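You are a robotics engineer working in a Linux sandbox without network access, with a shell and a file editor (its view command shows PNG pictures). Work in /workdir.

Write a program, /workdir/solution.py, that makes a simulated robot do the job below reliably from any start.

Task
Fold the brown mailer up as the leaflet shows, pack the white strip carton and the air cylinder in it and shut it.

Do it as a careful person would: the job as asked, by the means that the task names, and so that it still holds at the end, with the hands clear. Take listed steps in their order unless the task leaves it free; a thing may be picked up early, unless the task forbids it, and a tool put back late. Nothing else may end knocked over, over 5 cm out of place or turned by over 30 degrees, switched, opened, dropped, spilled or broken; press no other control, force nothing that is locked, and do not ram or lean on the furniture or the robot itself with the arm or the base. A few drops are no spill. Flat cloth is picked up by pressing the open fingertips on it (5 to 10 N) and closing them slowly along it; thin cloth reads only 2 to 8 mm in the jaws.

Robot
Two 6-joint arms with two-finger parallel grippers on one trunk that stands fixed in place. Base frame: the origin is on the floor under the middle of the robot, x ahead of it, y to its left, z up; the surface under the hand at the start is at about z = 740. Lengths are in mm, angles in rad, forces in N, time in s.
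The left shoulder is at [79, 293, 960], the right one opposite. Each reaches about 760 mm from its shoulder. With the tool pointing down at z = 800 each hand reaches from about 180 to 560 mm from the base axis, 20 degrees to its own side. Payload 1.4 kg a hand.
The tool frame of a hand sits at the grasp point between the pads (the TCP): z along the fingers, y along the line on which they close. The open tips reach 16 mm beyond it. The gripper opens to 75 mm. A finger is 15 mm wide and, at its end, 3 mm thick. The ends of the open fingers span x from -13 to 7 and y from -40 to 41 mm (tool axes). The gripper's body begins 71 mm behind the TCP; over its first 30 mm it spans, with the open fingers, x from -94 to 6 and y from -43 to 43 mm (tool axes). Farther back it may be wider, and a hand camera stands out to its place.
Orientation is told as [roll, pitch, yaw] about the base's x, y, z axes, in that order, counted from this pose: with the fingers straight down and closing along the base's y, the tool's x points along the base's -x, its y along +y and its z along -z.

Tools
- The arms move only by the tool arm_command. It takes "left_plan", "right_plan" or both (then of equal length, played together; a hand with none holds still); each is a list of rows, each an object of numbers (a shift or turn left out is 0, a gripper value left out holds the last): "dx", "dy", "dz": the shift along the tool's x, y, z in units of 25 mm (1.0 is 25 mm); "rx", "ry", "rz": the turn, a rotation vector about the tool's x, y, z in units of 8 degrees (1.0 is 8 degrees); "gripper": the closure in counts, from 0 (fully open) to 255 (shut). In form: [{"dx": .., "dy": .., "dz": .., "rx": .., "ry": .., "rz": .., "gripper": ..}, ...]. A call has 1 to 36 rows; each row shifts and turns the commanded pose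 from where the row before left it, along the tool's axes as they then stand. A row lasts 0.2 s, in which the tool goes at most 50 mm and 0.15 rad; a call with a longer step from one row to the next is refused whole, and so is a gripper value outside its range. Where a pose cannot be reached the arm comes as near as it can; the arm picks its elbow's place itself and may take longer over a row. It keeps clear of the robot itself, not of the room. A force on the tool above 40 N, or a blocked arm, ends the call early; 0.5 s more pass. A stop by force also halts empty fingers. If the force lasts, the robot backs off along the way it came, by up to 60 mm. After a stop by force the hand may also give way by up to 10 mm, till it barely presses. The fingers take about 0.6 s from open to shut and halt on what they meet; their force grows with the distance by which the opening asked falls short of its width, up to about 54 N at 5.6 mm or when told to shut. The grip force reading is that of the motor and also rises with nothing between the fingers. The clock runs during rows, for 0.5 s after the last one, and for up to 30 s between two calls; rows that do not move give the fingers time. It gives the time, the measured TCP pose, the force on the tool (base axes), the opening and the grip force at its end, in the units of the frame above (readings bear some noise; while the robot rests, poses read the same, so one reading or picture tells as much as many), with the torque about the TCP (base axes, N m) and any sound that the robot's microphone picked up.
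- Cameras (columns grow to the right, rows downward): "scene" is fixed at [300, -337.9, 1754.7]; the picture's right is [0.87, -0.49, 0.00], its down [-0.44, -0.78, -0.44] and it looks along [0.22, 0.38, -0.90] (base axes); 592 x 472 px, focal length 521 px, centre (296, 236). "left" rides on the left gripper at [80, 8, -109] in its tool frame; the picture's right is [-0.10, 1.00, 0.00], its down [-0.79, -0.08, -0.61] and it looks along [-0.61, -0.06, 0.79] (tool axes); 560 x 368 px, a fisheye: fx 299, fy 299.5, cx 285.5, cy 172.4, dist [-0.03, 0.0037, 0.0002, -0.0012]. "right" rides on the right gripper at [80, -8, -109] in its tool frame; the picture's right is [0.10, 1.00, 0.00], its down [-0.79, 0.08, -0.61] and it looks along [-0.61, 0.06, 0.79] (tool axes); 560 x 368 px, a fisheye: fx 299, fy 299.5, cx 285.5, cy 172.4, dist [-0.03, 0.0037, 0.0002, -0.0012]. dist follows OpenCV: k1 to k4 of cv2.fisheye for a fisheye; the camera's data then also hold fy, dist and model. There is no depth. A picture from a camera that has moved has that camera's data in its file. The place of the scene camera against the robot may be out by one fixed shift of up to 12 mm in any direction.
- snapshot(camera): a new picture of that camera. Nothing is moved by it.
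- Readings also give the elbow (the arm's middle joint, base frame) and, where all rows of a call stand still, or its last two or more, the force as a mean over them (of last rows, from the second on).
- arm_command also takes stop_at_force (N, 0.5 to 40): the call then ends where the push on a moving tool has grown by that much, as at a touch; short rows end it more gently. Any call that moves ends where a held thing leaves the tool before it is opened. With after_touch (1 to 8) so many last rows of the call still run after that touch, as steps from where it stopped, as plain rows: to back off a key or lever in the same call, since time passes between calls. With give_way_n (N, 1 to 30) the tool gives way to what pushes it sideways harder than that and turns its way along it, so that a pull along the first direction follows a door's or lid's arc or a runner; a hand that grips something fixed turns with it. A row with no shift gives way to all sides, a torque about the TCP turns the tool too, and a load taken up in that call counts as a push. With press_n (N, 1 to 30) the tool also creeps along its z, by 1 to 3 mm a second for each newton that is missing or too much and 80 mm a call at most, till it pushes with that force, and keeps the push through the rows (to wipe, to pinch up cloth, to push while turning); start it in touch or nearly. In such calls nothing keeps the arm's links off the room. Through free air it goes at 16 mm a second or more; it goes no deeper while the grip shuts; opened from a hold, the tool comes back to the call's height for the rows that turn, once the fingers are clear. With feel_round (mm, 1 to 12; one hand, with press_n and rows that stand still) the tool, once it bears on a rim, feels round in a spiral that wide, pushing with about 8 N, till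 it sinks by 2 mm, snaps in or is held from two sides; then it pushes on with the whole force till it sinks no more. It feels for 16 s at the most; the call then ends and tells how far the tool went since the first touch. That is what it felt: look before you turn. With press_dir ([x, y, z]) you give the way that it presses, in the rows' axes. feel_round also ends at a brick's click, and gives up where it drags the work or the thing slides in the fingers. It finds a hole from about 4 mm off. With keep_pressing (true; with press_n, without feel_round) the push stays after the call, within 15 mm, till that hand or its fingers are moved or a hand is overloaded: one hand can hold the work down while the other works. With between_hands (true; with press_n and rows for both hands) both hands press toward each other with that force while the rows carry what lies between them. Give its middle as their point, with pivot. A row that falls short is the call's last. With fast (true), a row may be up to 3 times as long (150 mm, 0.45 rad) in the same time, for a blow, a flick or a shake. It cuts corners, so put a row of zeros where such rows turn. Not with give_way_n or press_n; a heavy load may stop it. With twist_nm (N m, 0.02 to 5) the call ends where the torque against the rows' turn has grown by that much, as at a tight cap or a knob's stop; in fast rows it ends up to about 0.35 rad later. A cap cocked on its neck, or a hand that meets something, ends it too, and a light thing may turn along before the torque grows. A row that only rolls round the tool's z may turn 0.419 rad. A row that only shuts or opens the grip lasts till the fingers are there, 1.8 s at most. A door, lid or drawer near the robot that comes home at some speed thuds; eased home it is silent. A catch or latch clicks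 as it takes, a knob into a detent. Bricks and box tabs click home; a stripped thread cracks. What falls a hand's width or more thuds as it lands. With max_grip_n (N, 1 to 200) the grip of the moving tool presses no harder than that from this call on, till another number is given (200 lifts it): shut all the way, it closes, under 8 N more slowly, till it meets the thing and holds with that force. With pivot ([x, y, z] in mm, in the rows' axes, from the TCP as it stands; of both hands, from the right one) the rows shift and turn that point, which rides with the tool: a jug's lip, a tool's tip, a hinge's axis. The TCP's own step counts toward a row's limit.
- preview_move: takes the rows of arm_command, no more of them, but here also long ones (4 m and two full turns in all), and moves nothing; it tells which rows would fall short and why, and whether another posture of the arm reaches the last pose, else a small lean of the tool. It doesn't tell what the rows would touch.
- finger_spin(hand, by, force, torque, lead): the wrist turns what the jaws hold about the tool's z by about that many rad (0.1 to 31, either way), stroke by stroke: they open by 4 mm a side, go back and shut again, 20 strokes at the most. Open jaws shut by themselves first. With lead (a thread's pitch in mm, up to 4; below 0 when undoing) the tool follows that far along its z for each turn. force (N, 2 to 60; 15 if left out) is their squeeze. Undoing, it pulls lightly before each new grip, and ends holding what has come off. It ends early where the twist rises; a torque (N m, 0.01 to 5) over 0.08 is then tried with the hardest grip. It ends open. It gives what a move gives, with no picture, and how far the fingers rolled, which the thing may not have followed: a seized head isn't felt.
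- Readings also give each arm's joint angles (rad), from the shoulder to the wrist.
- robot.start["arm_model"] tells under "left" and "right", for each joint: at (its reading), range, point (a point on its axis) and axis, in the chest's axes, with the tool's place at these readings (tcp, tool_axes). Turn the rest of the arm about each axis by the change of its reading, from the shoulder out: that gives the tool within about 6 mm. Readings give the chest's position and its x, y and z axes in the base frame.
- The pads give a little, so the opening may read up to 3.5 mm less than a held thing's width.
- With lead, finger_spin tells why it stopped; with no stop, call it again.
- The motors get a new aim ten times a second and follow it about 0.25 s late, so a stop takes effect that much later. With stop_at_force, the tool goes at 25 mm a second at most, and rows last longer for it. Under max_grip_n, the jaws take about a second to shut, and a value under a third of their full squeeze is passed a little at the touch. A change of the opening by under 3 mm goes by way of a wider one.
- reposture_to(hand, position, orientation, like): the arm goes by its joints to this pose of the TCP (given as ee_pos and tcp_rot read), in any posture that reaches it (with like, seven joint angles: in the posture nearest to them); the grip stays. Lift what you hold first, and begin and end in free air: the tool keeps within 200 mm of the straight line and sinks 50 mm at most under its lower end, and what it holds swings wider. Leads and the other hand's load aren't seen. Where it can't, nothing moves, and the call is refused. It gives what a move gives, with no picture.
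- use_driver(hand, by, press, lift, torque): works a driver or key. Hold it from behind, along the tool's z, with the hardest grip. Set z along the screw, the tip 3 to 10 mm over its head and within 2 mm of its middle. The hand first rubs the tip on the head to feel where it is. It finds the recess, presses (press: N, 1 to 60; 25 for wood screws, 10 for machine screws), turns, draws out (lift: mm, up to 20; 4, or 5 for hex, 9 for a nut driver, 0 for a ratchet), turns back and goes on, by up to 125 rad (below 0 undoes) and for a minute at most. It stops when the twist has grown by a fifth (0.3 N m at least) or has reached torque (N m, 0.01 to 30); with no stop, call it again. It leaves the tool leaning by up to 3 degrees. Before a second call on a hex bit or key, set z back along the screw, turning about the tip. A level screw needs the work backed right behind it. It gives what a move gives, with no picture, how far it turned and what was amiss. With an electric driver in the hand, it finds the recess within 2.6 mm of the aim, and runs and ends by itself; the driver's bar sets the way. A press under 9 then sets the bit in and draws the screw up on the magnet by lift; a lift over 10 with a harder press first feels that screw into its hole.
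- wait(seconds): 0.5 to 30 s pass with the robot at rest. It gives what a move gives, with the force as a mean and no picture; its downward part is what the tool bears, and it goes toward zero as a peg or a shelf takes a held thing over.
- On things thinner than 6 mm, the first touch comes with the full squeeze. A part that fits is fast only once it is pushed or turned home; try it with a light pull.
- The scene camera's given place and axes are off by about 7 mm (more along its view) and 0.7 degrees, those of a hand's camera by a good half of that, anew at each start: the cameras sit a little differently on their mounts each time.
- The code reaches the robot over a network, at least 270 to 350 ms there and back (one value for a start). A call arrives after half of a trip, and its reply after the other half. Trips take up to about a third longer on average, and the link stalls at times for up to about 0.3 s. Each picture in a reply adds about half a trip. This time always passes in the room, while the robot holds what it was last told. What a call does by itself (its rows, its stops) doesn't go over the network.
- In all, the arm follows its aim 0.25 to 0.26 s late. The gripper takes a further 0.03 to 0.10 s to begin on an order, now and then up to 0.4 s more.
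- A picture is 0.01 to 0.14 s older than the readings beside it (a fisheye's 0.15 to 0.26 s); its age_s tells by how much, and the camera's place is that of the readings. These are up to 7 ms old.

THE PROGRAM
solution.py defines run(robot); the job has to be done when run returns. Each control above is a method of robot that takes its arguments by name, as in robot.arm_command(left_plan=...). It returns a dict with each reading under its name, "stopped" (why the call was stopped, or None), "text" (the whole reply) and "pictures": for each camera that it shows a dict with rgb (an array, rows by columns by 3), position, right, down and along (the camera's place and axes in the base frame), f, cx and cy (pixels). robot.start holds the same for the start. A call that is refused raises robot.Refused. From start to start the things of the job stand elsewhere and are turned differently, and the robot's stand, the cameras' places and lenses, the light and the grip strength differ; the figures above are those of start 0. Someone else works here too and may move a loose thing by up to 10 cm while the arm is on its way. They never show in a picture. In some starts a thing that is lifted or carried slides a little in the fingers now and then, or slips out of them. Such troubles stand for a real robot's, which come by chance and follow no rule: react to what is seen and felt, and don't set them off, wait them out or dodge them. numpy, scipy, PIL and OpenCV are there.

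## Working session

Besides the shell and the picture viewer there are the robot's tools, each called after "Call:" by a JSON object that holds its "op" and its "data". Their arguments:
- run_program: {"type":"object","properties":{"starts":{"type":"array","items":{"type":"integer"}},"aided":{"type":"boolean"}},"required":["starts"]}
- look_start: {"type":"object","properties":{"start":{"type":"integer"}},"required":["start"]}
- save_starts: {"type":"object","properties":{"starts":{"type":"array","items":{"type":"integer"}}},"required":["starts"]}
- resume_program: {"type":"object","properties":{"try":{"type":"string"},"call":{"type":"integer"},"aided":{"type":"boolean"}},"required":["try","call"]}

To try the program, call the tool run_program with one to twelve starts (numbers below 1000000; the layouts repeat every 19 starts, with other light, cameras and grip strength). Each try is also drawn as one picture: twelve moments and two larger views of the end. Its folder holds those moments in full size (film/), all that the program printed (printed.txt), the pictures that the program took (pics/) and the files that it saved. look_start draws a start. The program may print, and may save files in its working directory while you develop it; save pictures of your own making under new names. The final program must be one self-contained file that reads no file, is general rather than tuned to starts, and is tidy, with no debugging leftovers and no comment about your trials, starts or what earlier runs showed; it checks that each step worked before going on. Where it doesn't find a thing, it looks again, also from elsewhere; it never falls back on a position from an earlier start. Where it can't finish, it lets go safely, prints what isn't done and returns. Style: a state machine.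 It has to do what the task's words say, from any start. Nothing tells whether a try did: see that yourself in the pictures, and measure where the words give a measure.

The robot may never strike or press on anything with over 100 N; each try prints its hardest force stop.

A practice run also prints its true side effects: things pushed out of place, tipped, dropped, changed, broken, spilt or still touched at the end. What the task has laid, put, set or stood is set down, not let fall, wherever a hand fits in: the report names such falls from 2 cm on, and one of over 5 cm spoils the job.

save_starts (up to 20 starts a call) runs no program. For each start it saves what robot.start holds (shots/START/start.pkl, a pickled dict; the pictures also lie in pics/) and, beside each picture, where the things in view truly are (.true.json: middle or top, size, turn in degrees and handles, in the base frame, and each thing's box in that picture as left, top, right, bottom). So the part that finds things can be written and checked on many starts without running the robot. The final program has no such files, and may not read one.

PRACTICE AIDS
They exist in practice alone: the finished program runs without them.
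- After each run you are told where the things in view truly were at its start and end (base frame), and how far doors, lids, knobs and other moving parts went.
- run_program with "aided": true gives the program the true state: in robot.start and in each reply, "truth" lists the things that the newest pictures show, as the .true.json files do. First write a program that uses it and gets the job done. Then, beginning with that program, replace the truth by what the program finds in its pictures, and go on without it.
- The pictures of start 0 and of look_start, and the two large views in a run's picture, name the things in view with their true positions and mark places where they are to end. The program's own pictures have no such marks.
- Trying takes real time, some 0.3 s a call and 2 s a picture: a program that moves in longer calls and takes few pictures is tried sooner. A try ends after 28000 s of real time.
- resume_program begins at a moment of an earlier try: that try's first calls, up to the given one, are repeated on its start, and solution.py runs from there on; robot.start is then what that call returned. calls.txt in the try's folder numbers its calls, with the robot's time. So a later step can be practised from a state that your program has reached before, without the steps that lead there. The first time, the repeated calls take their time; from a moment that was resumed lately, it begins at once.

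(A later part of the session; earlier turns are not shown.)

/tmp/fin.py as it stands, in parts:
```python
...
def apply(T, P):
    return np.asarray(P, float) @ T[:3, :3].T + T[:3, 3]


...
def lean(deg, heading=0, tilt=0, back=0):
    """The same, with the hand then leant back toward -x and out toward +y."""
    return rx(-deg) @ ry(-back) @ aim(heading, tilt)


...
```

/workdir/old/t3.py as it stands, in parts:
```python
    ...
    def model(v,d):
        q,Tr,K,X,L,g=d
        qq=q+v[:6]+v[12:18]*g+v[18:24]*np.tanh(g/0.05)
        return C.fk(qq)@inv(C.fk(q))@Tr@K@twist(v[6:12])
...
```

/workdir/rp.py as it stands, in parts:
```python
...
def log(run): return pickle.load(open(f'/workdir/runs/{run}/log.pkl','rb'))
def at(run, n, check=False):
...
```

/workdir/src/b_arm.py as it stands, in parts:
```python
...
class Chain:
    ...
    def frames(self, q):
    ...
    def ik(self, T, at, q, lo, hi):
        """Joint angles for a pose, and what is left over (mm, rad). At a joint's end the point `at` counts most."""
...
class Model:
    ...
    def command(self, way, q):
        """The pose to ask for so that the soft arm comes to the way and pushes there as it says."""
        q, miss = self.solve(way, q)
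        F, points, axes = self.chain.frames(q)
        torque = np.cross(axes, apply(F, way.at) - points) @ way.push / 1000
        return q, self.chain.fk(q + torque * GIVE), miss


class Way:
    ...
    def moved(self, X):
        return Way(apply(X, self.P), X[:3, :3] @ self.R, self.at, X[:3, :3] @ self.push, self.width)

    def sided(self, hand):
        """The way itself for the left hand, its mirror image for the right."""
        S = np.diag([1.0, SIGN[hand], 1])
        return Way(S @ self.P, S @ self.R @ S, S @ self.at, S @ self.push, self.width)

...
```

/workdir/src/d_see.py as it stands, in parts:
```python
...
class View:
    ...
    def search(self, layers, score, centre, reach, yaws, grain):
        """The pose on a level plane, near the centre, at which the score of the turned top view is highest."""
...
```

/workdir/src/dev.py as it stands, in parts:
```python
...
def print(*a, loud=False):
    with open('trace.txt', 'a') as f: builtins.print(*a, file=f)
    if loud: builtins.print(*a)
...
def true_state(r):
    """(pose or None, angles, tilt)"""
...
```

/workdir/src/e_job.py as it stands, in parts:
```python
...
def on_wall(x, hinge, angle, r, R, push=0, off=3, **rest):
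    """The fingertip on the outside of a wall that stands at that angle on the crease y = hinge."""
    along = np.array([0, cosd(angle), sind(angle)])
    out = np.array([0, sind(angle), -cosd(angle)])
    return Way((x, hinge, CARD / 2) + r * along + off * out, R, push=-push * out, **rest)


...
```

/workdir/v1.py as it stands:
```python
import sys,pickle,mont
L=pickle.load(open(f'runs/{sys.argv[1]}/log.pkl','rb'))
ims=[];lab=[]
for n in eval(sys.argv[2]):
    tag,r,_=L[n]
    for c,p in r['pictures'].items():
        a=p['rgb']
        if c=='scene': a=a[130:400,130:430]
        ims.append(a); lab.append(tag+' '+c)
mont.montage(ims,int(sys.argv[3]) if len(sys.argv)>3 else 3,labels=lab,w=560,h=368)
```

```bash
cd /workdir && python3 v1.py 068_start198 "[205,219,236,248]" >/dev/null; python3 - <<'E'
from rp import *
import glob
o=[]
for d in sorted(glob.glob('runs/06[678]_start*')):
    T=open(d+'/trace.txt').read().split('\n'); F=None; s=''
    for l in T:
        if l.startswith('   '): continue
        m=re.search(r' F=(\d+)',l); 
        if 'front_ear:3' in l: s+=' %s>%s%s'%(F,m.group(1) if m else '',re.search(r'd\(.*?\)',l).group(0))
        if m: F=m.group(1)
        if 'square:17' in l: s+=' sq %s%s'%(F,re.search(r'd\(.*?\)',l).group(0))
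    print(d[5:],s)
E
sed -n 1,41p src/c_box.py; awk '/def review/{f=1} /def ready/{exit} f{print}' src/e_job.py; grep -n "def shown" -A10 src/d_see.py; grep -n "def cover" -A14 src/d_see.py
```

```text
066_start161  81>d(1,3,2) 73>d(-1,-0,2) sq 71d(-2,0,-0)
066_start163  81>d(3,2,0) 74>d(1,-0,3) sq 71d(-1,1,1)
066_start175  81>d(1,-0,2) 73>d(1,-2,2) sq 72d(-2,1,0)
066_start176  78>d(1,-1,1) 74>d(3,-2,1) sq 72d(-1,1,0)
066_start177  81>d(2,2,4) 73>d(1,-2,1) sq 70d(-2,1,-0)
066_start179 
066_start180  82>d(2,2,0) 74>d(0,0,1) sq 71d(-1,2,0)
066_start181  81>d(1,1,3) 73>d(3,-1,3) sq 72d(1,1,1)
066_start182  81>d(2,1,3) 73>d(2,-1,2) sq 71d(0,0,-0)
066_start185  82>d(4,1,4) 73>d(2,-1,4) sq 71d(-2,1,0)
066_start186  81>d(2,1,3) 73>d(1,-1,1) sq 72d(-2,1,-0)
067_start163  81>d(3,1,1) 73>d(1,0,4) sq 71d(-1,1,1)
067_start179  77>d(6,1,2) 70>d(3,2,0) sq 68d(-1,3,-1)
067_start183  79>d(-1,3,4) 73>d(3,-0,3) sq 71d(-1,1,-0)
067_start184  81>d(1,2,1) 73>d(1,1,1) sq 69d(-3,0,-1)
067_start187  81>d(3,-0,4) 73>d(1,0,2) sq 72d(-2,1,1)
067_start188  81>d(1,-1,2) 74>d(1,0,2) sq 72d(-3,1,1)
067_start189  81>d(2,3,1) 74>d(5,-4,1) sq 72d(0,1,1)
067_start190  81>d(2,0,2) 74>d(1,-1,3) sq 71d(-1,1,-1)
067_start191  81>d(1,2,2) 74>d(1,-2,0) sq 71d(-0,2,-0)
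067_start192  81>d(4,0,2) 73>d(2,-3,5) sq 70d(-1,1,1)
067_start193  81>d(2,1,1) 73>d(2,-0,2) sq 70d(-2,2,-1)
067_start197  81>d(2,0,2) 74>d(3,-1,1) sq 71d(-3,0,-1)
068_start183  80>d(-1,1,3) 73>d(1,-2,0) sq 71d(-2,2,0)
068_start184  81>d(1,1,3) 73>d(1,-1,-1) sq 70d(-3,3,1)
068_start198  67>65d(4,1,2) 62>54d(-3,-0,32) 54>9d(-15,2,-3) sq 30d(-2,2,-0)
068_start199  81>d(3,2,1) 74>d(1,-1,0) sq 71d(-2,1,-1)
068_start200  81>d(1,1,1) 73>d(2,0,2) sq 70d(-1,2,0)
068_start202  81>d(-0,1,1) 73>d(-0,0,1) sq 70d(-1,2,-1)
068_start203  81>d(1,-0,1) 73>d(2,-2,2) sq 69d(-1,2,0)
068_start204  82>d(3,1,4) 73>d(3,-1,3) sq 71d(0,1,0)
068_start209 
068_start211  81>d(1,2,2) 73>d(2,-3,2) sq 71d(-1,1,-1)
068_start213  81>d(0,1,3) 73>d(1,-0,2) sq 71d(-2,3,-1)
068_start221  81>d(2,-1,2) 73>d(2,1,1) sq 70d(-3,2,0)


# ---------------------------------------------------------------- the mailer

# The mailer in its own frame: origin under the middle of the base, x toward the lid, y to the left.
CARD = 2.6
ITEMS = {'carton': (150, 45, 20), 'cylinder': (113, 32, 19)}
ITEM_HAND = {'carton': 'right', 'cylinder': 'left'}


def mirrored(points):
    return [(x, -y) for x, y in reversed(points)]


def band(x0, x1, y):
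    return [(x0, -y), (x1, -y), (x1, y), (x0, y)]


def make_panels():
    """name: (parent, a point of the crease, its axis, outline), all as the blank lies flat."""
    P = {'base': (None, (0, 0), (0, 0), band(-59, 59, 103.4)),
         'front': ('base', (-59, 0), (0, 1), band(-121.5, -59, 100)),
         'back': ('base', (59, 0), (0, -1), band(59, 122, 100)),
         'lid': ('back', (122, 0), (0, -1), band(122, 237, 92)),
         'flap': ('lid', (237, 0), (0, -1), [(237, -88), (275, -88), (288, -83), (293, -70), (293, 70), (288, 83), (275, 88), (237, 88)])}
    ear = [(62, 100), (119, 100), (119, 132), (106, 155), (65, 155), (62, 152)]
    left = {'front ear': ('front', 100, [(-x, y) for x, y in reversed(ear)]),
            'back ear': ('back', 100, ear),
            'outer': ('base', 103.4, [(-59, 103.4), (59, 103.4), (59, 166.4), (-59, 166.4)]),
            'top': ('{} outer', 166.4, [(-54, 166.4), (54, 166.4), (54, 173.2), (-54, 173.2)]),
            'inner': ('{} top', 173.2, [(-54, 173.2), (54, 173.2), (54, 234.7), (-54, 234.7)]),
            'wing': ('lid', 92, [(126, 92), (229, 92), (211, 145), (174, 145), (156, 135), (140, 122), (129, 106)])}
    for side, s in (('left', 1), ('right', -1)):
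        for name, (parent, y, outline) in left.items():
            P[f'{side} {name}'] = (parent.format(side), (0, s * y), (s, 0), outline if s > 0 else mirrored(outline))
    return P


PANELS = make_panels()


    def review(self):
        """Ends a step: takes both hands off the mailer and looks at it."""
        self.rise(*HANDS)
        self.see()

110:    def shown(self, box, angles):
111-        """The share of the silhouette that no arm hides."""
112-        uv = self.rim(box, angles)[2]
113-        return len(uv) and sample(np.uint8(self.free), uv[None]).mean()
114-
115-    def edges(self, box, angles, reach):
116-        """The same, with the pixels at which the card is seen to end, up to `reach` pixels away."""
117-        panels, points, uv, normal = self.rim(box, angles)
118-        if not len(uv):
119-            return panels, points, uv, normal
120-        steps = np.arange(-reach - 4, reach + 4.1, .5)
93:    def cover(self, box, angles):
94-        """The mailer's silhouette."""
95-        uv = self.pixels(placed(box, angles, OUTLINE_PANEL, OUTLINE_POINT))
96-        return self.fill(np.split(uv, np.flatnonzero(np.diff(OUTLINE_PANEL)) + 1))
97-
98-    def rim(self, box, angles):
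99-        """The points that make up the silhouette: their panels, places, pixels and outward normals in the picture."""
100-        at = lambda shift: self.pixels(placed(box, angles, RIM_PANEL, RIM_POINT + shift))
101-        uv = at(0)
102-        normal = (at(np.cross(RIM_NORMAL, (0, 0, 1))) - uv) @ [[0, -1], [1, 0]]
103-        normal *= (np.sign(((at(RIM_NORMAL) - uv) * normal).sum(1)) / (np.linalg.norm(normal, axis=1) + 1e-9))[:, None]
104-        face = (((at((0, 0, CARD)) - uv) * normal).sum(1) > 0)[:, None] * np.array([0, 0, CARD])
105-        uv = at(face)
106-        covered = sample(self.cover(box, angles), uv[:, None] + normal[:, None] * np.array([-4, 2.5, 5])[:, None])
107-        keep = (covered == (1, 0, 0)).all(1)
```

View /workdir/pics/m.png

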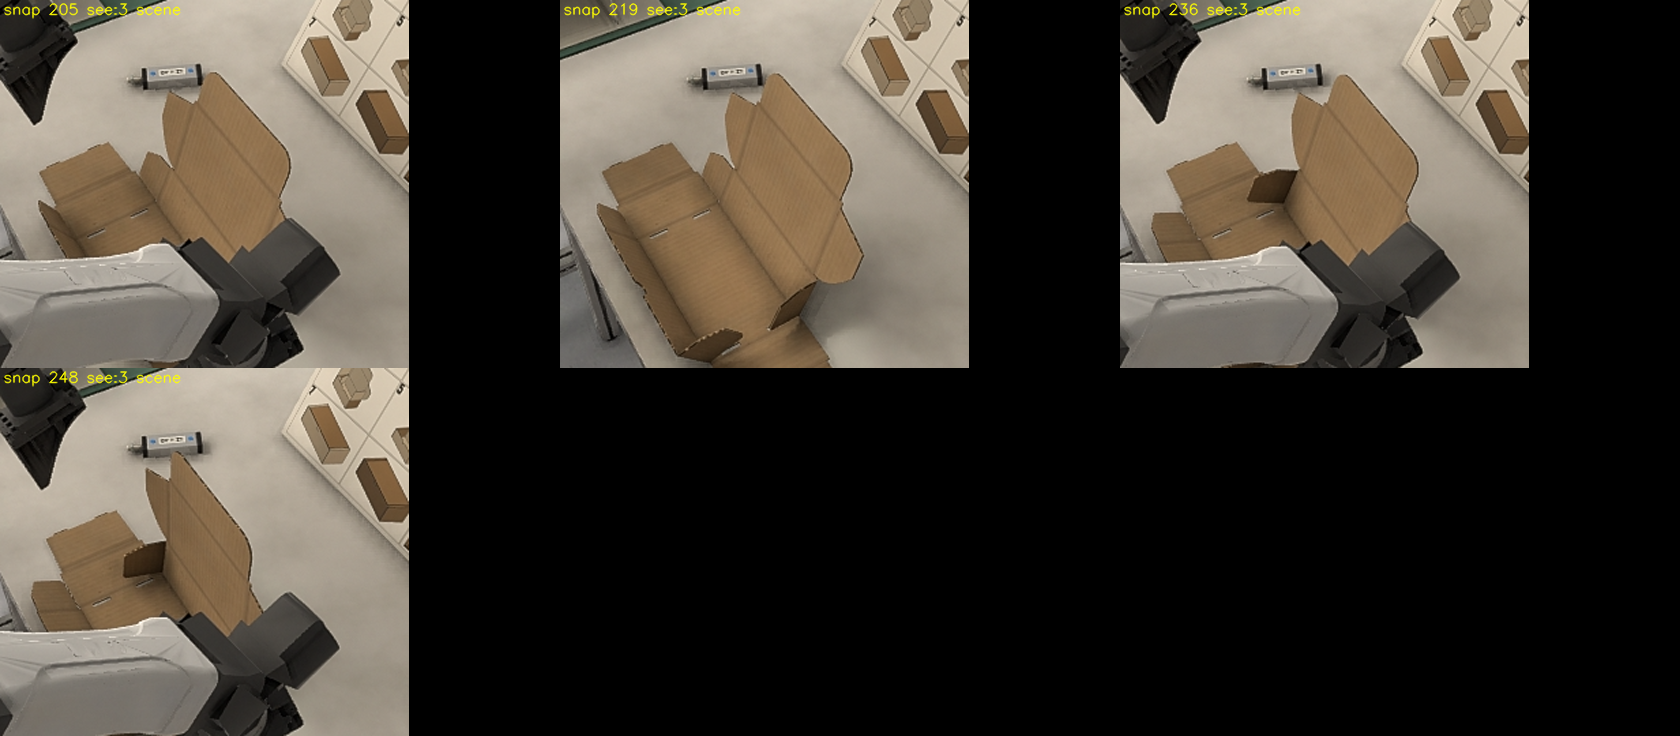

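```bash
cd /workdir && sed -n '/^== .* front_wall/,/^== .* ears left/p' runs/068_start198/trace.txt | grep -v "anchor\|stand_a" | cut -c1-170 | head -60;  sed -n '/^== .* turn_back/,/^== .* ears right/p' runs/067_start179/trace.txt runs/068_start200/trace.txt | grep -v "anchor\|stand_a" | cut -c1-170; awk '/def slide/{f=1} /def review/{exit} f{print}' src/e_job.py | grep -v '^ *#[@%]'
```

```text
== 151 front_wall t=343 13:41:06
152 front_wal:10 l(10,-56,17)d(-2,1,2)F(0,1,0)w0 r(-142,21,18)d(-1,3,2)F(-0,1,1)w0 M(335,-55,87.7) B=81 F=14 LBe=-1 Lo=-0 RBe=-1
153 front_wal:11 l(10,-56,3)d(-3,1,-3)F(5,4,22)w0
154 front_wal:13 r(-111,21,5)d(-0,0,-1)F(-4,-2,-4)w0
155 front_wal:15 r(-22,21,36)d(-16,0,10)F(-4,-1,0)w0 M(336,-55,87.7) F=114 right hand out of reach, approached as far as the arm can: row 16 (row 16: the arm would meet t
156 front_wal:15 r(-22,21,36)d(-16,0,10)F(-3,-1,0)w0 right hand out of reach, approached as far as the arm can: row 1 (row 1: the arm would meet the robot's body; short b
157 front_wal:15 r(-22,21,36)d(-16,0,10)F(-3,-0,1)w0 M(336,-55,87.5) right hand out of reach, approached as far as the arm can: row 1 (row 1: the arm would meet the robot
158 front_wal:16
159 front_wal:18 r(-105,21,62)d(67,0,-16)F(-3,-1,-1)w0 right hand out of reach, approached as far as the arm can: row 1 (row 1: the arm would meet the robot's body; short
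160 front_wal:18 r(-105,21,62)d(-2,0,4)F(1,1,1)w0 F=67
161 front_wal:19 l(330,60,200)d(1,-2,2)F(-0,1,0)w0 r(-140,10,95)d(-3,1,-1)F(-1,0,-0)w0 M(335,-54,87.5) flap=-1
162 see:3 #29 scene
167 overviews:9 r(-544,232,305)d(-9,-1,-9)F(1,-0,-1)w75
168 overviews:10 #30 scene
169 overviews:12 r(-487,91,305)d(-7,0,-7)F(-1,-0,2)w75
   see 0.86 29911 M(337,-56,87.8) err(-0.2,-1.1,0.1)
   see 0.65 25438 M(337,-56,87.8) err(-0.4,-1.1,0.2)
   see 0.87 29897 M(337,-56,87.7) err(0.1,-1.0,0.1) F=65/?
== 171 front_wall t=398 13:42:24
== 171 turn_back t=398 13:42:24
172 slide:4 r(-64,0,38)d(-0,-2,2)F(-0,-1,2)w40 M(335,-54,87.5) B=81 F=67 LBe=-1 Lo=-0 RBe=-1
173 slide:5 r(-64,0,38)d(4,-1,3)F(0,-0,0)w2g58 M(335,-51,87.5 t0 z1) B=78 F=81
174 slide:10 r(-13,28,38)d(5,-5,3)F(0,-1,2)w2g58 M(359,-15,44.6 t0 z1) B=75 F=80
175 slide:12 r(-64,-0,38)d(3,-0,2)F(0,-1,1)w39 M(359,-15,44.5) F=67
176 slide:13 r(-115,-0,100)d(2,-1,-1)F(2,0,-0)w39 flap=-1
177 see:3 #31 scene
   see 0.94 15540 M(360,-17,44.5) err(0.4,0.1,-0.6)
== 177 turn_back t=413 13:42:46
178 slide:4 r(-64,0,38)d(4,-1,2)F(-1,1,1)w39 M(365,-6,43.5) B=74 F=56 LBe=-1 RBe=-1
179 slide:5 r(-64,0,38)d(17,1,7)F(0,-0,2)w2g58 M(369,2,44.8 t1 z2) B=72 F=78
180 slide:10 r(-17,54,38)d(2,-6,5)F(-2,-2,1)w2g58 M(380,11,0.7 t0 z1) F=80
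181 slide:12 r(-64,0,38)d(3,-2,3)F(0,-1,-0)w40 M(380,11,0.7) F=67
182 slide:13 r(-115,0,100)d(1,0,-3)F(3,5,-1)w40
183 see:3 #32 scene
   see 0.59 22660 M(381,9,0.9) err(0.0,-0.6,-0.4)
186 overviews:9 r(-287,-603,305)d(1,0,-0)F(1,3,-3)w75
187 overviews:10 #33 scene
188 overviews:12 r(-144,-550,305)d(0,-0,-2)F(-1,2,-2)w75
   see 0.83 28228 M(379,8,1.1) err(-1.2,-1.3,-0.5)
== 188 turn_back t=441 13:43:20
== 188 ears right t=441 13:43:20
189 rise:7 l(-45,200,130)d(-0,-0,3)F(1,0,1)w75 r(-45,-200,130)d(-2,-0,-1)F(-2,-1,-1)w75 RBe=-1
192 hold:3 l(-14,7,17)d(-5,1,3)F(-2,1,1)w0 M(380,11,0.7) B=72 F=67 lid=6
193 hold:4 l(-14,7,3)d(-3,9,-4)F(-1,-0,19)w0
194 front_ear:3 r(-81,-142,22)d(4,1,2)F(0,-2,2)w0 M(380,11,0.9) F=65
195 front_ear:5 r(-25,-119,30)d(-3,1,-0)F(-3,-1,0)w0 F=74 RFe=66
196 front_ear:7 r(-32,-71,29)d(-5,2,2)F(1,0,3)w0 F=62 RFe=140
197 front_ear:8 RFe=141
198 front_ear:10 r(-28,-166,40)d(0,0,1)F(-4,1,3)w0 RFe=83
199 back_ear:3 r(86,-142,23)d(1,1,-3)F(3,-2,-2)w0
200 back_ear:5 r(29,-121,36)d(-4,3,-2)F(2,-1,-1)w0 B=80 RBe=69
201 back_ear:7 r(37,-68,34)d(13,-1,7)F(-1,-1,0)w0 B=59 RBe=132
202 back_ear:8
203 back_ear:10 r(12,-166,50)d(-2,2,-2)F(0,-0,-2)w0 B=66 RBe=78
204 rise:7 l(-45,200,130)d(-1,-1,-1)F(-0,0,-1)w0 r(-45,-200,130)d(-2,1,-2)F(-3,-1,-1)w0 M(381,10,1.0)
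205 see:3 #34 scene
   see 0.86 10991 M(381,9,1.3) err(-0.2,0.7,-0.3)
   see 0.84 10863 M(383,9,1.2) err(1.3,0.1,-0.4)
   see 0.96 11136 M(382,9,1.3) err(0.1,0.7,-0.3) RFe=87/83 RBe=82/78 B=66/? F=62/?
== 205 ears right t=492 13:44:26
== 128 turn_back t=312 12:50:55
129 slide:4 r(-64,0,38)d(1,-4,4)F(1,-0,1)w40 RBe=-1
130 slide:5 r(-64,0,38)d(1,-3,4)F(0,-0,1)w3g58 M(332,-45,86.4) B=79 F=81
131 slide:10 r(-17,25,38)d(4,-8,4)F(0,0,3)w3g58 M(361,-12,44.2 t0 z1) B=77 F=80
132 slide:12 r(-64,0,38)d(-0,-1,1)F(-2,-0,0)w39 F=77
133 slide:13 r(-115,0,100)d(3,1,-0)F(0,-0,0)w39 flap=-1
134 see:3 #26 scene
   see 0.87 16502 M(359,-11,44.5) err(-0.8,2.1,-0.0)
== 134 turn_back t=325 12:51:37
135 slide:4 r(-64,0,38)d(1,-0,3)F(-1,-0,1)w39 RBe=-1
136 slide:5 r(-64,0,38)d(2,0,3)F(-0,-0,-0)w2g58 M(361,-11,44.5 t0 z1) B=76 F=81
137 slide:10 r(-20,49,38)d(3,-4,3)F(3,1,1)w2g58 M(377,5,0.7 t0 z1) B=75
138 slide:12 r(-64,0,38)d(3,1,3)F(-0,-0,0)w40 M(377,5,0.7) F=77
139 slide:13 r(-115,0,100)d(-0,-1,-2)F(1,3,1)w40 flap=-1
140 see:3 #27 scene
   see 0.99 15277 M(376,6,0.8) err(-0.4,0.2,-0.1)
== 140 turn_back t=340 12:52:31
== 140 ears right t=340 12:52:31
== 126 turn_back t=311 13:40:41
127 slide:4 r(-64,-0,38)d(-1,-2,2)F(0,0,1)w40 RBe=-1
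128 slide:5 r(-64,-0,38)d(-0,-0,1)F(-0,-1,1)w3g50 M(343,-59,88.9 t0 z1) B=80 F=81
129 slide:10 r(-16,28,38)d(1,-4,1)F(-0,3,2)w3g50 M(364,-27,44.6 t0 z1) B=77
130 slide:12 r(-64,0,38)d(3,-2,2)F(-0,0,0)w40 M(364,-27,44.5) B=76 F=80
131 slide:13 r(-115,0,100)d(-0,-0,-1)F(-1,0,-1)w40
132 see:3 #25 scene
   see 0.99 11032 M(359,-18,45.0) err(-0.6,0.1,0.3)
== 132 turn_back t=324 13:41:11
133 slide:4 r(-64,-0,38)d(1,-1,2)F(0,0,1)w40 LBe=-1 RBe=-1
134 slide:5 r(-64,-0,38)d(2,-1,2)F(-0,-0,-0)w3g50 M(364,-27,44.6) F=81
135 slide:10 r(-15,55,38)d(2,-2,3)F(-4,-1,0)w3g50 M(380,0,-0.4 t0 z1)
136 slide:12 r(-64,0,38)d(3,1,2)F(0,-0,-1)w40 M(380,0,-0.4)
137 slide:13 r(-115,0,100)d(0,0,-1)F(1,2,1)w40
138 see:3 #26 scene
143 overviews:9 l(-161,505,305)d(1,0,0)F(1,-0,-0)w74
144 overviews:10 #27 scene
145 overviews:12 l(-74,400,305)d(-1,-0,-1)F(-1,-0,-2)w74 LBe=-1 LFe=-1
   see 0.99 17008 M(375,9,0.1) err(-0.5,-0.1,-0.2)
== 145 turn_back t=354 13:41:57
== 145 ears right t=354 13:41:57
    def slide(self, goal, heading=90):
        """Takes the mailer by its front wall and slides it to the goal."""
        slant = 90 - self.angles['front']
        grip = lambda box, width=PINCH: Way((-59 - 38 * sind(slant), 0, 38), ry(-slant) @ aim(heading), width=width).moved(box)
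        self.arms.go({'right': [Way((-115, 0, 100), aim(min(heading, 0)), width=40).moved(self.box), grip(self.box, 40).shifted(z=55), grip(self.box, 40)]}, rest=1)
        self.arms.go({'right': [grip(self.box)]}, rest=1)
        if self.arms.width('right') < 1.2:
            self.expect({'front': 14}, {'front': 50})
            raise Trouble('the front wall was missed')
        self.arms.go({'right': [grip(blend(self.box, goal, s)) for s in (.25, .5, .75, 1)]}, step=15, turn=.08)
        self.moved_to(goal)
        self.arms.go({'right': [grip(goal, 40)]}, rest=1)
        self.arms.go({'right': [grip(goal, 40).shifted(z=55), Way((-115, 0, 100), aim(0)).moved(goal)]})

    def turn_back(self):
        """Slides the mailer round till the lid is on the far side."""
        goal = on_table(*STRAIGHT)
        if self.angles['front'] < 60:
            return 'front_wall'
        if self.lies_at(goal, self.visits['turn_back']):
            return 'ears right'
        self.angles['back'] = min(self.angles['back'], 77)
        if yaw_of(self.box) > 60:
            self.slide(blend(self.box, goal, .5), -90)
        else:
            self.slide(goal)
        self.see()
        return 'turn_back'

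    def rise(self, *hands):
        """Takes hands out of the box and to their own sides."""
        paths = {}
        for h in hands:
            now = self.here(h).by_tip()
            paths[h] = [now, now.but(P=(now.P[0] - 25, now.P[1] + 12, 95)) if now.P[2] < 90 else now, BESIDE]
        if any(gap(path[0].T, BESIDE.T)[0] > 20 for path in paths.values()):
            self.move(paths)
```

```bash
cd /workdir && grep -h "out of reach" runs/06[5-8]_start*/trace.txt | awk '{print $2}' | sort | uniq -c; grep -l "front_wal.*out of reach" runs/06[0-8]_start*/trace.txt; grep "^155 " runs/068_start198/trace.txt | cut -c60-400; grep -n "HAND_CORNERS\|SHOULDERS" src/*.py | cut -c1-220; python3 - <<'E'
from rp import *
import glob
for d in sorted(glob.glob('runs/06[78]_start*')):
    L=log(d[5:]); ks=[k for k,l in enumerate(L) if 'front_wal:15' in l[0]]
    if not ks: continue
    k=ks[0]; j=at(d[5:],k); x=np.clip(314 - apply(j.frame, (0, -59, 0))[0], -32, 0); o=[]
    for a,out,tilt,f in ((110, 56, 12, 5.5), (126, 53, 12, 7), (140, 50, 12, 10)):
        w=SOL.on_wall(x,59,a,51,SOL.lean(out,0,tilt),f,width=0).sided('right').moved(j.frame)
        m=j.arms.model['right']; q,T,miss=m.command(w,j.arms.q['right']); C=apply(T,SOL.HAND_CORNERS); i=np.hypot(C[:,0],C[:,1]).argmin()
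        qq=m.chain.ik(T,SOL.TIP,q,-9,9)[0]; P=m.chain.frames(qq)[1]
        o.append('c%s e%s'%(C[i].round().astype(int),P[2].round().astype(int)))
    print(d[-3:],'x%.0f'%x,o[1],o[2],qq.round(2),'F',round(SOL.true_state(L[k][1])[1].get('front',0)))
E
```

```text
      1 103
      1 128
      1 153
      1 178
      1 203
      1 228
      1 253
      1 278
      1 461
      1 476
      1 491
      1 506
      1 521
      1 53
      1 536
      1 551
      1 566
      1 581
      1 596
      1 78
     10 cylinder:
      5 front_wal:15
      1 front_wal:18
      1 front_wal:19
      5 hold:4
      2 let_go:6
      1 roll_side:23
      3 roll_side:25
      2 slide:4
      2 slide:5
      9 stand_asi:10
      2 stand_asi:9
     10 the
runs/063_start141/trace.txt
runs/066_start179/trace.txt
runs/067_start179/trace.txt
runs/068_start198/trace.txt
-55,87.7) F=114 right hand out of reach, approached as far as the arm can: row 16 (row 16: the arm would meet the robot's body; short by 7.0 mm and 0.035 rad)
src/b_arm.py:9:HAND_CORNERS = [(x, y, z) for x, ys, z in ((96, 18, -117), (-94, 44, -56), (6, 44, -82), (-45, 30, -190)) for y in (ys, -ys)]
src/b_arm.py:11:SHOULDERS = 172                # how far forward the robot's shoulder beam comes, with a margin
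src/b_arm.py:187:        return miss[0] < 1 and miss[1] < .01 and spare > .12 and q[2] > elbow and apply(way.T, HAND_CORNERS)[:, 0].min() > SHOULDERS + margin
src/e_job.py:300:        x, y, z = apply(inv(self.box) @ way.T, np.vstack([HAND_EDGES, HAND_CORNERS])).T
src/e_job.py:458:        return any(np.abs(apply(way.T, HAND_CORNERS)[:, 1] - STRAIGHT[1]).min() > 185 and self.arms.reaches(hand, way, 23, .8) for way in ways)
src/e_job.py:627:        room = apply(self.box, (211, 145, 0))[0] - SHOULDERS
163 x-32 c[ 202 -177  861] e[ 206 -264 1189] c[ 197 -164  852] e[ 208 -254 1187] [ 0.3  0.5  2.5 -0.3  0.8  0.5] F 138
179 x-15 c[ 172 -138  867] e[ 183 -258 1200] c[ 168 -125  858] e[ 185 -248 1197] [ 0.4  0.5  2.7 -0.7  1.   0.8] F 131
183 x-32 c[ 216 -170  858] e[ 218 -256 1181] c[ 211 -158  849] e[ 220 -246 1178] [ 0.3  0.6  2.3 -0.2  0.8  0.4] F 138
184 x-21 c[ 194 -153  872] e[ 201 -260 1192] c[ 190 -140  863] e[ 203 -251 1189] [ 0.3  0.5  2.5 -0.4  0.9  0.7] F 137
187 x-32 c[ 201 -177  852] e[ 207 -259 1189] c[ 195 -165  844] e[ 208 -250 1186] [ 0.3  0.5  2.4 -0.3  0.8  0.4] F 138
188 x-32 c[ 211 -175  871] e[ 215 -263 1184] c[ 206 -162  861] e[ 217 -253 1181] [ 0.3  0.6  2.4 -0.2  0.8  0.5] F 139
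189 x-23 c[ 190 -137  871] e[ 194 -259 1195] c[ 186 -124  862] e[ 196 -249 1192] [ 0.4  0.5  2.6 -0.6  1.   0.8] F 139
190 x-32 c[ 204 -161  874] e[ 205 -259 1189] c[ 198 -147  865] e[ 207 -249 1187] [ 0.3  0.5  2.4 -0.3  0.8  0.6] F 138
191 x-14 c[ 188 -142  867] e[ 197 -259 1194] c[ 184 -129  858] e[ 199 -249 1191] [ 0.3  0.5  2.6 -0.5  1.   0.8] F 138
192 x-20 c[ 180 -159  861] e[ 189 -264 1198] c[ 176 -146  854] e[ 192 -254 1195] [ 0.3  0.5  2.6 -0.5  0.9  0.6] F 136
193 x-32 c[ 199 -173  859] e[ 204 -261 1190] c[ 193 -160  851] e[ 206 -252 1188] [ 0.3  0.5  2.5 -0.3  0.8  0.5] F 138
197 x-10 c[ 191 -151  868] e[ 198 -263 1194] c[ 187 -138  859] e[ 200 -253 1191] [ 0.3  0.5  2.6 -0.5  0.9  0.7] F 137
183 x-20 c[ 196 -164  857] e[ 206 -260 1189] c[ 192 -152  849] e[ 208 -251 1186] [ 0.3  0.5  2.5 -0.3  0.9  0.5] F 137
184 x-24 c[ 193 -153  873] e[ 200 -261 1193] c[ 189 -140  863] e[ 202 -251 1190] [ 0.3  0.5  2.5 -0.4  0.9  0.7] F 137
198 x-21 c[ 171 -150  867] e[ 181 -263 1201] c[ 166 -137  859] e[ 184 -253 1199] [ 0.4  0.4  2.7 -0.6  0.9  0.7] F 114
199 x-25 c[ 177 -154  867] e[ 190 -261 1197] c[ 173 -141  858] e[ 192 -251 1195] [ 0.3  0.5  2.6 -0.5  0.9  0.7] F 138
200 x-25 c[ 196 -161  865] e[ 203 -264 1191] c[ 191 -148  856] e[ 205 -254 1189] [ 0.3  0.5  2.5 -0.4  0.9  0.6] F 137
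202 x-14 c[ 195 -160  857] e[ 205 -259 1189] c[ 191 -147  848] e[ 207 -250 1186] [ 0.3  0.5  2.5 -0.4  0.9  0.6] F 137
203 x-14 c[ 187 -155  871] e[ 198 -263 1194] c[ 183 -141  862] e[ 200 -254 1191] [ 0.3  0.5  2.6 -0.5  0.9  0.7] F 138
204 x-18 c[ 183 -156  865] e[ 191 -264 1197] c[ 179 -143  857] e[ 194 -254 1195] [ 0.3  0.5  2.6 -0.5  0.9  0.7] F 138
211 x-12 c[ 183 -158  862] e[ 190 -265 1198] c[ 179 -146  854] e[ 193 -255 1195] [ 0.3  0.5  2.6 -0.5  0.9  0.7] F 137
213 x-12 c[ 190 -156  867] e[ 200 -262 1192] c[ 187 -143  858] e[ 203 -252 1190] [ 0.3  0.5  2.5 -0.4  0.9  0.7] F 137
221 x-21 c[ 194 -156  857] e[ 204 -258 1190] c[ 190 -144  849] e[ 206 -248 1187] [ 0.3  0.5  2.5 -0.4  0.9  0.6] F 137
```

```bash
cd /workdir && awk '/def drag/{f=1} /def pinch/{if(f)exit} f{print; n++} n>48{exit}' src/e_job.py | grep -v '^ *#[@%]'; grep -h -B1 "^[0-9].*passed its limit" runs/06[5-8]_start*/trace.txt | cut -c1-175; grep "hold:4.*out of reach\|roll_side.*out of reach" runs/06[5-8]_start*/trace.txt | sed 's/out of reach.*(row/../' | cut -c1-200
```

```text
    def drag(self, goal):
        """Slides the flat blank toward the goal under two fingertips, set far apart on small panels."""
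        spots = [(x, s * y, CARD) for x, y in ((-90, 127), (0, 135), (90, 127), (185, 115), (265, 0), (-90, 0)) for s in (1, -1)]
        for share in (1, .7, .5, .3):
            stops = course(self.box, goal, share, 7)
            tracks = [np.array([apply(T, spot) for T in stops]) for spot in spots]
            handy = {h: [t for t in tracks if t[:, 0].min() > 268 and self.arms.span(h, t).max() < 530] for h in HANDS}
            pairs = [((a - b)[:, 1].min(), a, b) for a in handy['left'] for b in handy['right']]
            apart, *pair = max(pairs, key=lambda p: p[0], default=(0,))
            if apart > 190:
                break
        else:
            raise Trouble('the blank lies out of reach')
        ways = {h: [Way(P, self.arms.stance(h, P), push=2.5 * unit(v + 1e-6), width=0)
                    for P, v in zip(track, np.gradient(track, axis=0))] for h, track in zip(HANDS, pair)}
        down = {h: np.array([0, 0, -4.5]) for h in HANDS}
        both = lambda k, *legs: {h: [ways[h][k].shifted(z=z).but(push=s * down[h]) for z, s in legs] for h in HANDS}
        self.arms.go(both(0, (45, 0), (10, 0)))
        self.arms.go(both(0, (0, 0), (0, 1)), step=6)
        for h in HANDS:
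            while self.arms.reading[h + '_force'][2] < 2.5 and down[h][2] > -8:
                down[h][2] -= 2
                self.arms.go(both(0, (0, 1)))
        self.arms.go({h: [way.but(push=way.push + down[h]) for way in ways[h]] for h in HANDS}, step=16, turn=.08)
        self.arms.go(both(-1, (0, .9), (0, 0), (10, 0), (45, 0)), step=15)
        self.arms.go({h: [Way((330, 270, TABLE + 130), aim(), width=0).sided(h)] for h in HANDS})
        self.box = stops[-1]

    def lies_at(self, goal, tries):
        """Whether the mailer lies at the goal. After many tries, less is asked."""
        slack = 1 + max(0, tries - 5) / 4
        return gap(self.box, goal)[0] < 12 * slack and abs(yaw_of(inv(goal) @ self.box)) < 4.5 * slack

    def turn_blank(self):
        """Turns the flat blank sideways, so that one hand can work on the lid's side and the other on the front."""
        goal = on_table(*SIDEWAYS)
        if self.lies_at(goal, self.visits['turn_blank']):
            self.arms.anchor()
            return 'crease_back'
        stages = max(1, math.ceil(abs(yaw_of(goal) - yaw_of(self.box)) / 62))
        self.drag(blend(self.box, blend(self.box, goal, 1 / stages), 1.15))
        self.see(shift=20, turn=8)
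        return 'turn_blank'

   item cylinder 0.89 (499,350,158) err(-15.1,0.8,-0.4)
50 pick:18 l(260,318,7)d(1,-3,5)F(-1,0,0)w54 stopped: stopped in row 8 (left hand): the force on the tool passed its limit at 40 N (the readings are from after the 
--
99 scoop:3 l(303,0,4)d(3,-0,-0)F(-1,3,3)w56
100 scoop:4 l(278,0,4)d(8,-3,-1)F(-0,0,-0)w56 M(341,-59,91.1 t0 z1) B=1 stopped: stopped in row 4 (left hand): the force on the tool passed its limit at 40 N (the readings are
--
141 front_wal:11 l(10,-45,3)d(-14,2,14)F(3,4,30)w0 M(378,103,95.3) B=163 flap=-15 LBe=-76 lid=22 RBe=-76
142 front_wal:13 r(-111,32,5)d(-29,2,1)F(-1,0,2)w0 M(382,113,93.5) B=155 flap=-2 F=6 LBe=-64 lid=30 RBe=-64 stopped: stopped in row 6 (right hand): the force on the tool passe
--
155 front_wal:13 r(-111,32,5)d(-29,-0,-4)F(-20,3,7)w0 flap=-14 F=2 LBe=-79 lid=24 RBe=-79
156 front_wal:15 r(-22,32,36)d(-107,12,-35)F(-0,2,-1)w0 M(395,144,84.1) B=156 flap=-2 F=6 LBe=-66 LFe=0 lid=30 RBe=-66 stopped: stopped in row 4 (left hand): the force on the 
157 front_wal:15 l(10,-45,3)d(-1,1,11)F(3,0,32)w0 B=163 flap=-8 LBe=-79 lid=25 RBe=-79
158 front_wal:15 r(-22,32,36)d(-105,14,-34)F(-1,-1,-0)w0 M(396,150,81.6) B=158 flap=-2 F=6 LBe=-70 lid=29 RBe=-70 Ro=0 stopped: stopped in row 6 (left hand): the force on the 
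--
176 front_wal:11 l(10,-45,3)d(-11,2,16)F(1,3,30)w0 M(401,153,78.1) B=163 flap=-15 LBe=-77 lid=20 RBe=-77
177 front_wal:13 r(-111,32,5)d(-31,5,-4)F(-2,-1,0)w0 M(404,160,76.2) B=157 flap=-3 F=6 LBe=-68 lid=30 RBe=-68 RFe=1 stopped: stopped in row 6 (right hand): the force on the to
--
189 front_wal:11 l(10,-45,3)d(-11,1,14)F(1,3,29)w0 M(420,169,75.6) B=163 flap=-15 F=5 LBe=-77 lid=23 RBe=-77
190 front_wal:13 r(-111,32,5)d(-37,4,-4)F(-0,-1,-1)w0 M(420,171,74.3) B=157 flap=-4 F=6 LBe=-69 LFe=1 lid=30 RBe=-69 stopped: stopped in row 6 (right hand): the force on the t
--
202 front_wal:11 l(10,-45,3)d(-13,3,14)F(-0,5,28)w0 M(431,179,72.4) B=163 flap=-14 F=5 LBe=-76 lid=23 RBe=-76
203 front_wal:13 r(-111,32,5)d(-32,2,2)F(-0,-1,1)w0 M(437,187,70.4) B=155 flap=-3 F=7 LBe=-64 LFe=0 lid=30 RBe=-64 stopped: stopped in row 6 (right hand): the force on the too
--
215 front_wal:11 l(10,-45,3)d(-11,5,15)F(-1,2,30)w0 M(448,195,68.0) B=163 flap=-15 F=6 LBe=-77 lid=22 RBe=-77
216 front_wal:13 r(-111,32,5)d(-36,4,-3)F(1,-1,-1)w0 M(448,197,67.1) B=157 flap=-4 LBe=-68 LFe=1 lid=30 RBe=-68 stopped: stopped in row 6 (right hand): the force on the tool p
--
237 front_wal:11 l(10,-45,3)d(-9,3,15)F(0,1,28)w0 M(461,203,65.1) B=163 flap=-13 LBe=-77 lid=21 RBe=-77
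238 front_wal:13 r(-111,32,-2)d(-31,1,10)F(-0,1,0)w0 M(468,211,63.3) B=155 flap=-3 LBe=-63 LFe=0 lid=28 RBe=-63 stopped: stopped in row 6 (right hand): the force on the tool p
--
250 front_wal:11 l(10,-45,3)d(-9,2,15)F(-0,1,28)w0 M(473,212,59.9) B=163 flap=-10 F=6 LBe=-76 lid=23 RBe=-76
251 front_wal:13 r(-111,32,-2)d(-33,2,10)F(-2,-0,2)w0 M(477,218,58.9) B=155 flap=-3 LBe=-62 lid=27 RBe=-63 stopped: stopped in row 5 (right hand): the force on the tool passed
--
56 drag:22 l(185,115,3)d(-5,-0,1)F(1,-0,5)w0 r(-90,-127,3)d(0,-3,-1)F(2,0,4)w0 M(374,-16,15.7)
57 drag:23 l(37,192,3)d(10,-1,-2)F(-1,0,0)w0 r(-1,-172,3)d(-11,1,0)F(1,0,2)w0 M(370,-26,45.4) stopped: stopped in row 13 (left hand): the force on the tool passed its limit at
--
65 drag:18 l(185,115,3)d(-4,-0,-1)F(1,-0,3)w0 r(0,-135,3)d(-1,0,0)F(1,0,4)w0 M(328,12,11.5)
66 drag:23 l(53,172,3)d(23,2,-2)F(2,-1,-1)w0 r(98,-136,3)d(-8,-2,1)F(3,1,0)w0 M(331,-1,33.6 t0 z1) stopped: stopped in row 12 (left hand): the force on the tool passed its lim
--
209 hold:4 r(-14,-7,3)d(-8,-2,-5)F(-1,2,13)w0 M(380,10,1.1)
210 front_ear:3 l(-87,142,14)d(-3,-0,32)F(-1,1,-1)w0 M(382,8,0.5) F=54 stopped: stopped in row 12 (left hand): the force on the tool passed its limit at 40 N (the readings are
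--
49 drag:18 l(185,115,3)d(-2,0,1)F(3,-1,6)w0 r(-90,-127,3)d(-2,0,-1)F(2,1,6)w0 M(433,15,29.2)
50 drag:23 l(-61,205,3)d(98,-18,-2)F(1,-0,-1)w0 r(-60,-162,3)d(-14,-2,1)F(1,-0,0)w0 M(402,-7,51.7 t0 z1) stopped: stopped in row 14 (left hand): the force on the tool passed i
--
59 drag:18 l(185,115,3)d(-3,2,-1)F(-4,3,4)w0 r(0,-135,3)d(-2,0,-1)F(1,-0,3)w0 M(296,-91,17.5)
60 drag:23 l(108,215,3)d(22,-21,-2)F(-2,2,1)w0 r(136,-95,3)d(-54,-21,-0)F(3,1,0)w0 M(309,-79,31.5 t0 z1) stopped: stopped in row 10 (left hand): the force on the tool passed i
--
72 drag:18 l(185,115,3)d(-1,0,-1)F(-0,-0,5)w0 r(0,-135,3)d(3,-2,-1)F(0,-0,6)w0
73 drag:23 l(51,190,3)d(22,-1,-3)F(-0,0,1)w0 r(127,-111,3)d(-9,-2,-1)F(4,2,0)w0 M(316,-16,31.6) stopped: stopped in row 13 (left hand): the force on the tool passed its limit 
runs/065_start160/trace.txt:222 roll_side:25 r(-14,-7,3)d(-13,-1,-7)F(2,3,16)w0 M(382,-2,1.4) right hand .. 6: the arm would meet the robot's body; short by 5.0 mm and 0.017 rad)
runs/065_start160/trace.txt:224 roll_side:25 r(-14,-7,3)d(-15,1,-7)F(3,5,13)w0 M(381,-1,1.4) right hand .. 7: the arm would meet the robot's body; short by 7.0 mm and 0.017 rad)
runs/065_start160/trace.txt:377 hold:4 r(-18,-1,22)d(-8,-1,-4)F(1,3,15)w0 M(380,12,1.6) LBe=90 right hand .. 7: the arm would meet the robot's body; short by 4.0 mm and 0.017 rad)
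runs/067_start179/trace.txt:161 hold:4 r(-14,-7,3)d(-10,-5,-6)F(2,3,13)w0 M(377,5,0.5) right hand .. 7: the arm would meet the robot's body; short by 5.0 mm and 0.017 rad)
runs/067_start179/trace.txt:177 hold:4 r(-14,-7,3)d(-8,-2,-5)F(1,2,12)w0 M(377,4,0.9) right hand .. 7: the arm would meet the robot's body; short by 11.0 mm and 0.035 rad)
runs/067_start179/trace.txt:189 hold:4 r(-14,-7,3)d(-10,-4,-6)F(3,5,10)w0 M(377,3,0.7) right hand .. 7: the arm would meet the robot's body; short by 4.0 mm and 0.017 rad)
runs/067_start179/trace.txt:213 hold:4 r(-14,-7,3)d(-9,-1,-5)F(1,4,12)w0 M(377,-4,1.1) right hand .. 7: the arm would meet the robot's body; short by 6.0 mm and 0.017 rad)
runs/067_start179/trace.txt:224 roll_side:23 r(-14,-7,3)d(-12,-1,-5)F(1,1,17)w0 M(376,-7,1.2) F=78 Li=126 Lt=10 right hand .. 6: the arm would meet the robot's body; short by 12.0 mm and 0.035 rad)
runs/067_start179/trace.txt:228 roll_side:25 r(-14,-7,3)d(-13,-1,-5)F(2,3,12)w0 M(377,-6,0.9) Li=123 Lt=26 right hand .. 7: the arm would meet the robot's body; short by 17.0 mm and 0.052 rad)
```

```bash
cd /workdir && cp -r src old/src_068 && grep -n "angles\[" src/e_job.py | grep -v '#[@%]' | cut -c1-150; sed -n 176,200p src/b_arm.py; grep -h "front_wal:15" runs/06[78]_start*/trace.txt | grep -o "d([^)]*)" | tr '\n' ' '; grep -n "def front_wall" -A22 src/e_job.py | grep '#[@%]'
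```

```text
624:        x, start = -10, self.angles['back']
648:        x, start = np.clip(314 - apply(self.frame, (0, -59, 0))[0], -32, 0), self.angles['front']
673:        slant = 90 - self.angles['front']
689:        if self.angles['front'] < 60:
693:        self.angles['back'] = min(self.angles['back'], 77)
759:        if min(self.angles['back'], self.angles['front']) > 75:
827:        start = self.angles[names[0]]
976:        return self.angles['back'] + self.angles.get('lid', 0)
980:        return panel_poses({**self.angles, 'lid': lid - self.angles['back'], 'flap': flap or 0})['lid' if flap is None else 'flap']
999:            self.angles['flap'] = (flap + 30) % 80
1010:        guesses = [{**self.angles, 'lid': lid + slump - self.angles['back'], 'flap': flap - 1.5 * slump} for slump in (0, 6, 12)]
1018:            if fit.share < FIT - .12 or fit.angles['flap'] > 99.5:
1020:            bend += min(.6 * (104 - fit.angles['flap']), 8)
1072:        turn = lambda lid: lid - self.angles['back']
1109:        return share > FIT - .12 and angles['back'] + angles['lid'] > 177.5
        """A hand's easy orientation at P: upright when near, leaning toward its shoulder when far."""
        out = P - self.model[hand].root[:3, 3]
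        bearing = math.degrees(math.atan2(out[1], out[0]))
        tilt = np.clip((self.span(hand, P) - 410) / 4, 0, 50)
        return rz(bearing) @ ry(-tilt) @ aim(-bearing / 2 if heading is None else heading - bearing)

    def reaches(self, hand, way, margin=0, elbow=.55):
        """Whether the hand gets there with travel left in each joint, a bent elbow, and clear of the shoulders."""
        model = self.model[hand]
        q, miss = model.solve(way, EASY_JOINTS)
        spare = np.minimum(q - model.chain.lo, model.chain.hi - q).min()
        return miss[0] < 1 and miss[1] < .01 and spare > .12 and q[2] > elbow and apply(way.T, HAND_CORNERS)[:, 0].min() > SHOULDERS + margin

    def rows(self, paths, step, turn):
        """For each hand the (way, joints, pose to ask for) of every row; the hands take each leg together."""
        rows = {h: [(self.way[h], self.q[h], self.asked[h])] for h in paths}
        for k in range(max(map(len, paths.values()))):
            legs = {h: (rows[h][-1][0], path[min(k, len(path) - 1)]) for h, path in paths.items()}
            count = 1
            for h, (a, b) in legs.items():
                far, angle = gap(rows[h][-1][2], self.model[h].command(b, rows[h][-1][1])[1])
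                count = max(count, np.linalg.norm(apply(a.T, b.at) - b.P) / step, gap(a.T, b.T)[1] / turn,
                            far / 42, angle / .13, np.linalg.norm(a.push - b.push) / 4)
            count = math.ceil(count - 1e-6)
            for i in range(count):
d(-3,1,-3) d(-9,0,0) d(-9,0,0) d(-1,2,-3) d(-1,0,-2) d(-0,-0,-2) d(-2,0,-3) d(-2,1,-3) d(-3,3,-3) d(-2,0,-2) d(-2,2,-2) d(-3,2,-3) d(-2,1,-2) d(-2,3,-1) d(-2,1,-3) d(-16,0,10) d(-16,0,10) d(-16,0,10) d(-2,2,-3) d(-2,2,-1) d(-2,1,-1) d(-1,0,-2) d(-3,3,-3) d(-1,2,-2) d(-1,1,-2) d(-1,0,-2) 658-        #@ front=30
660-        #@ front=140
663-        #@ front=84
```

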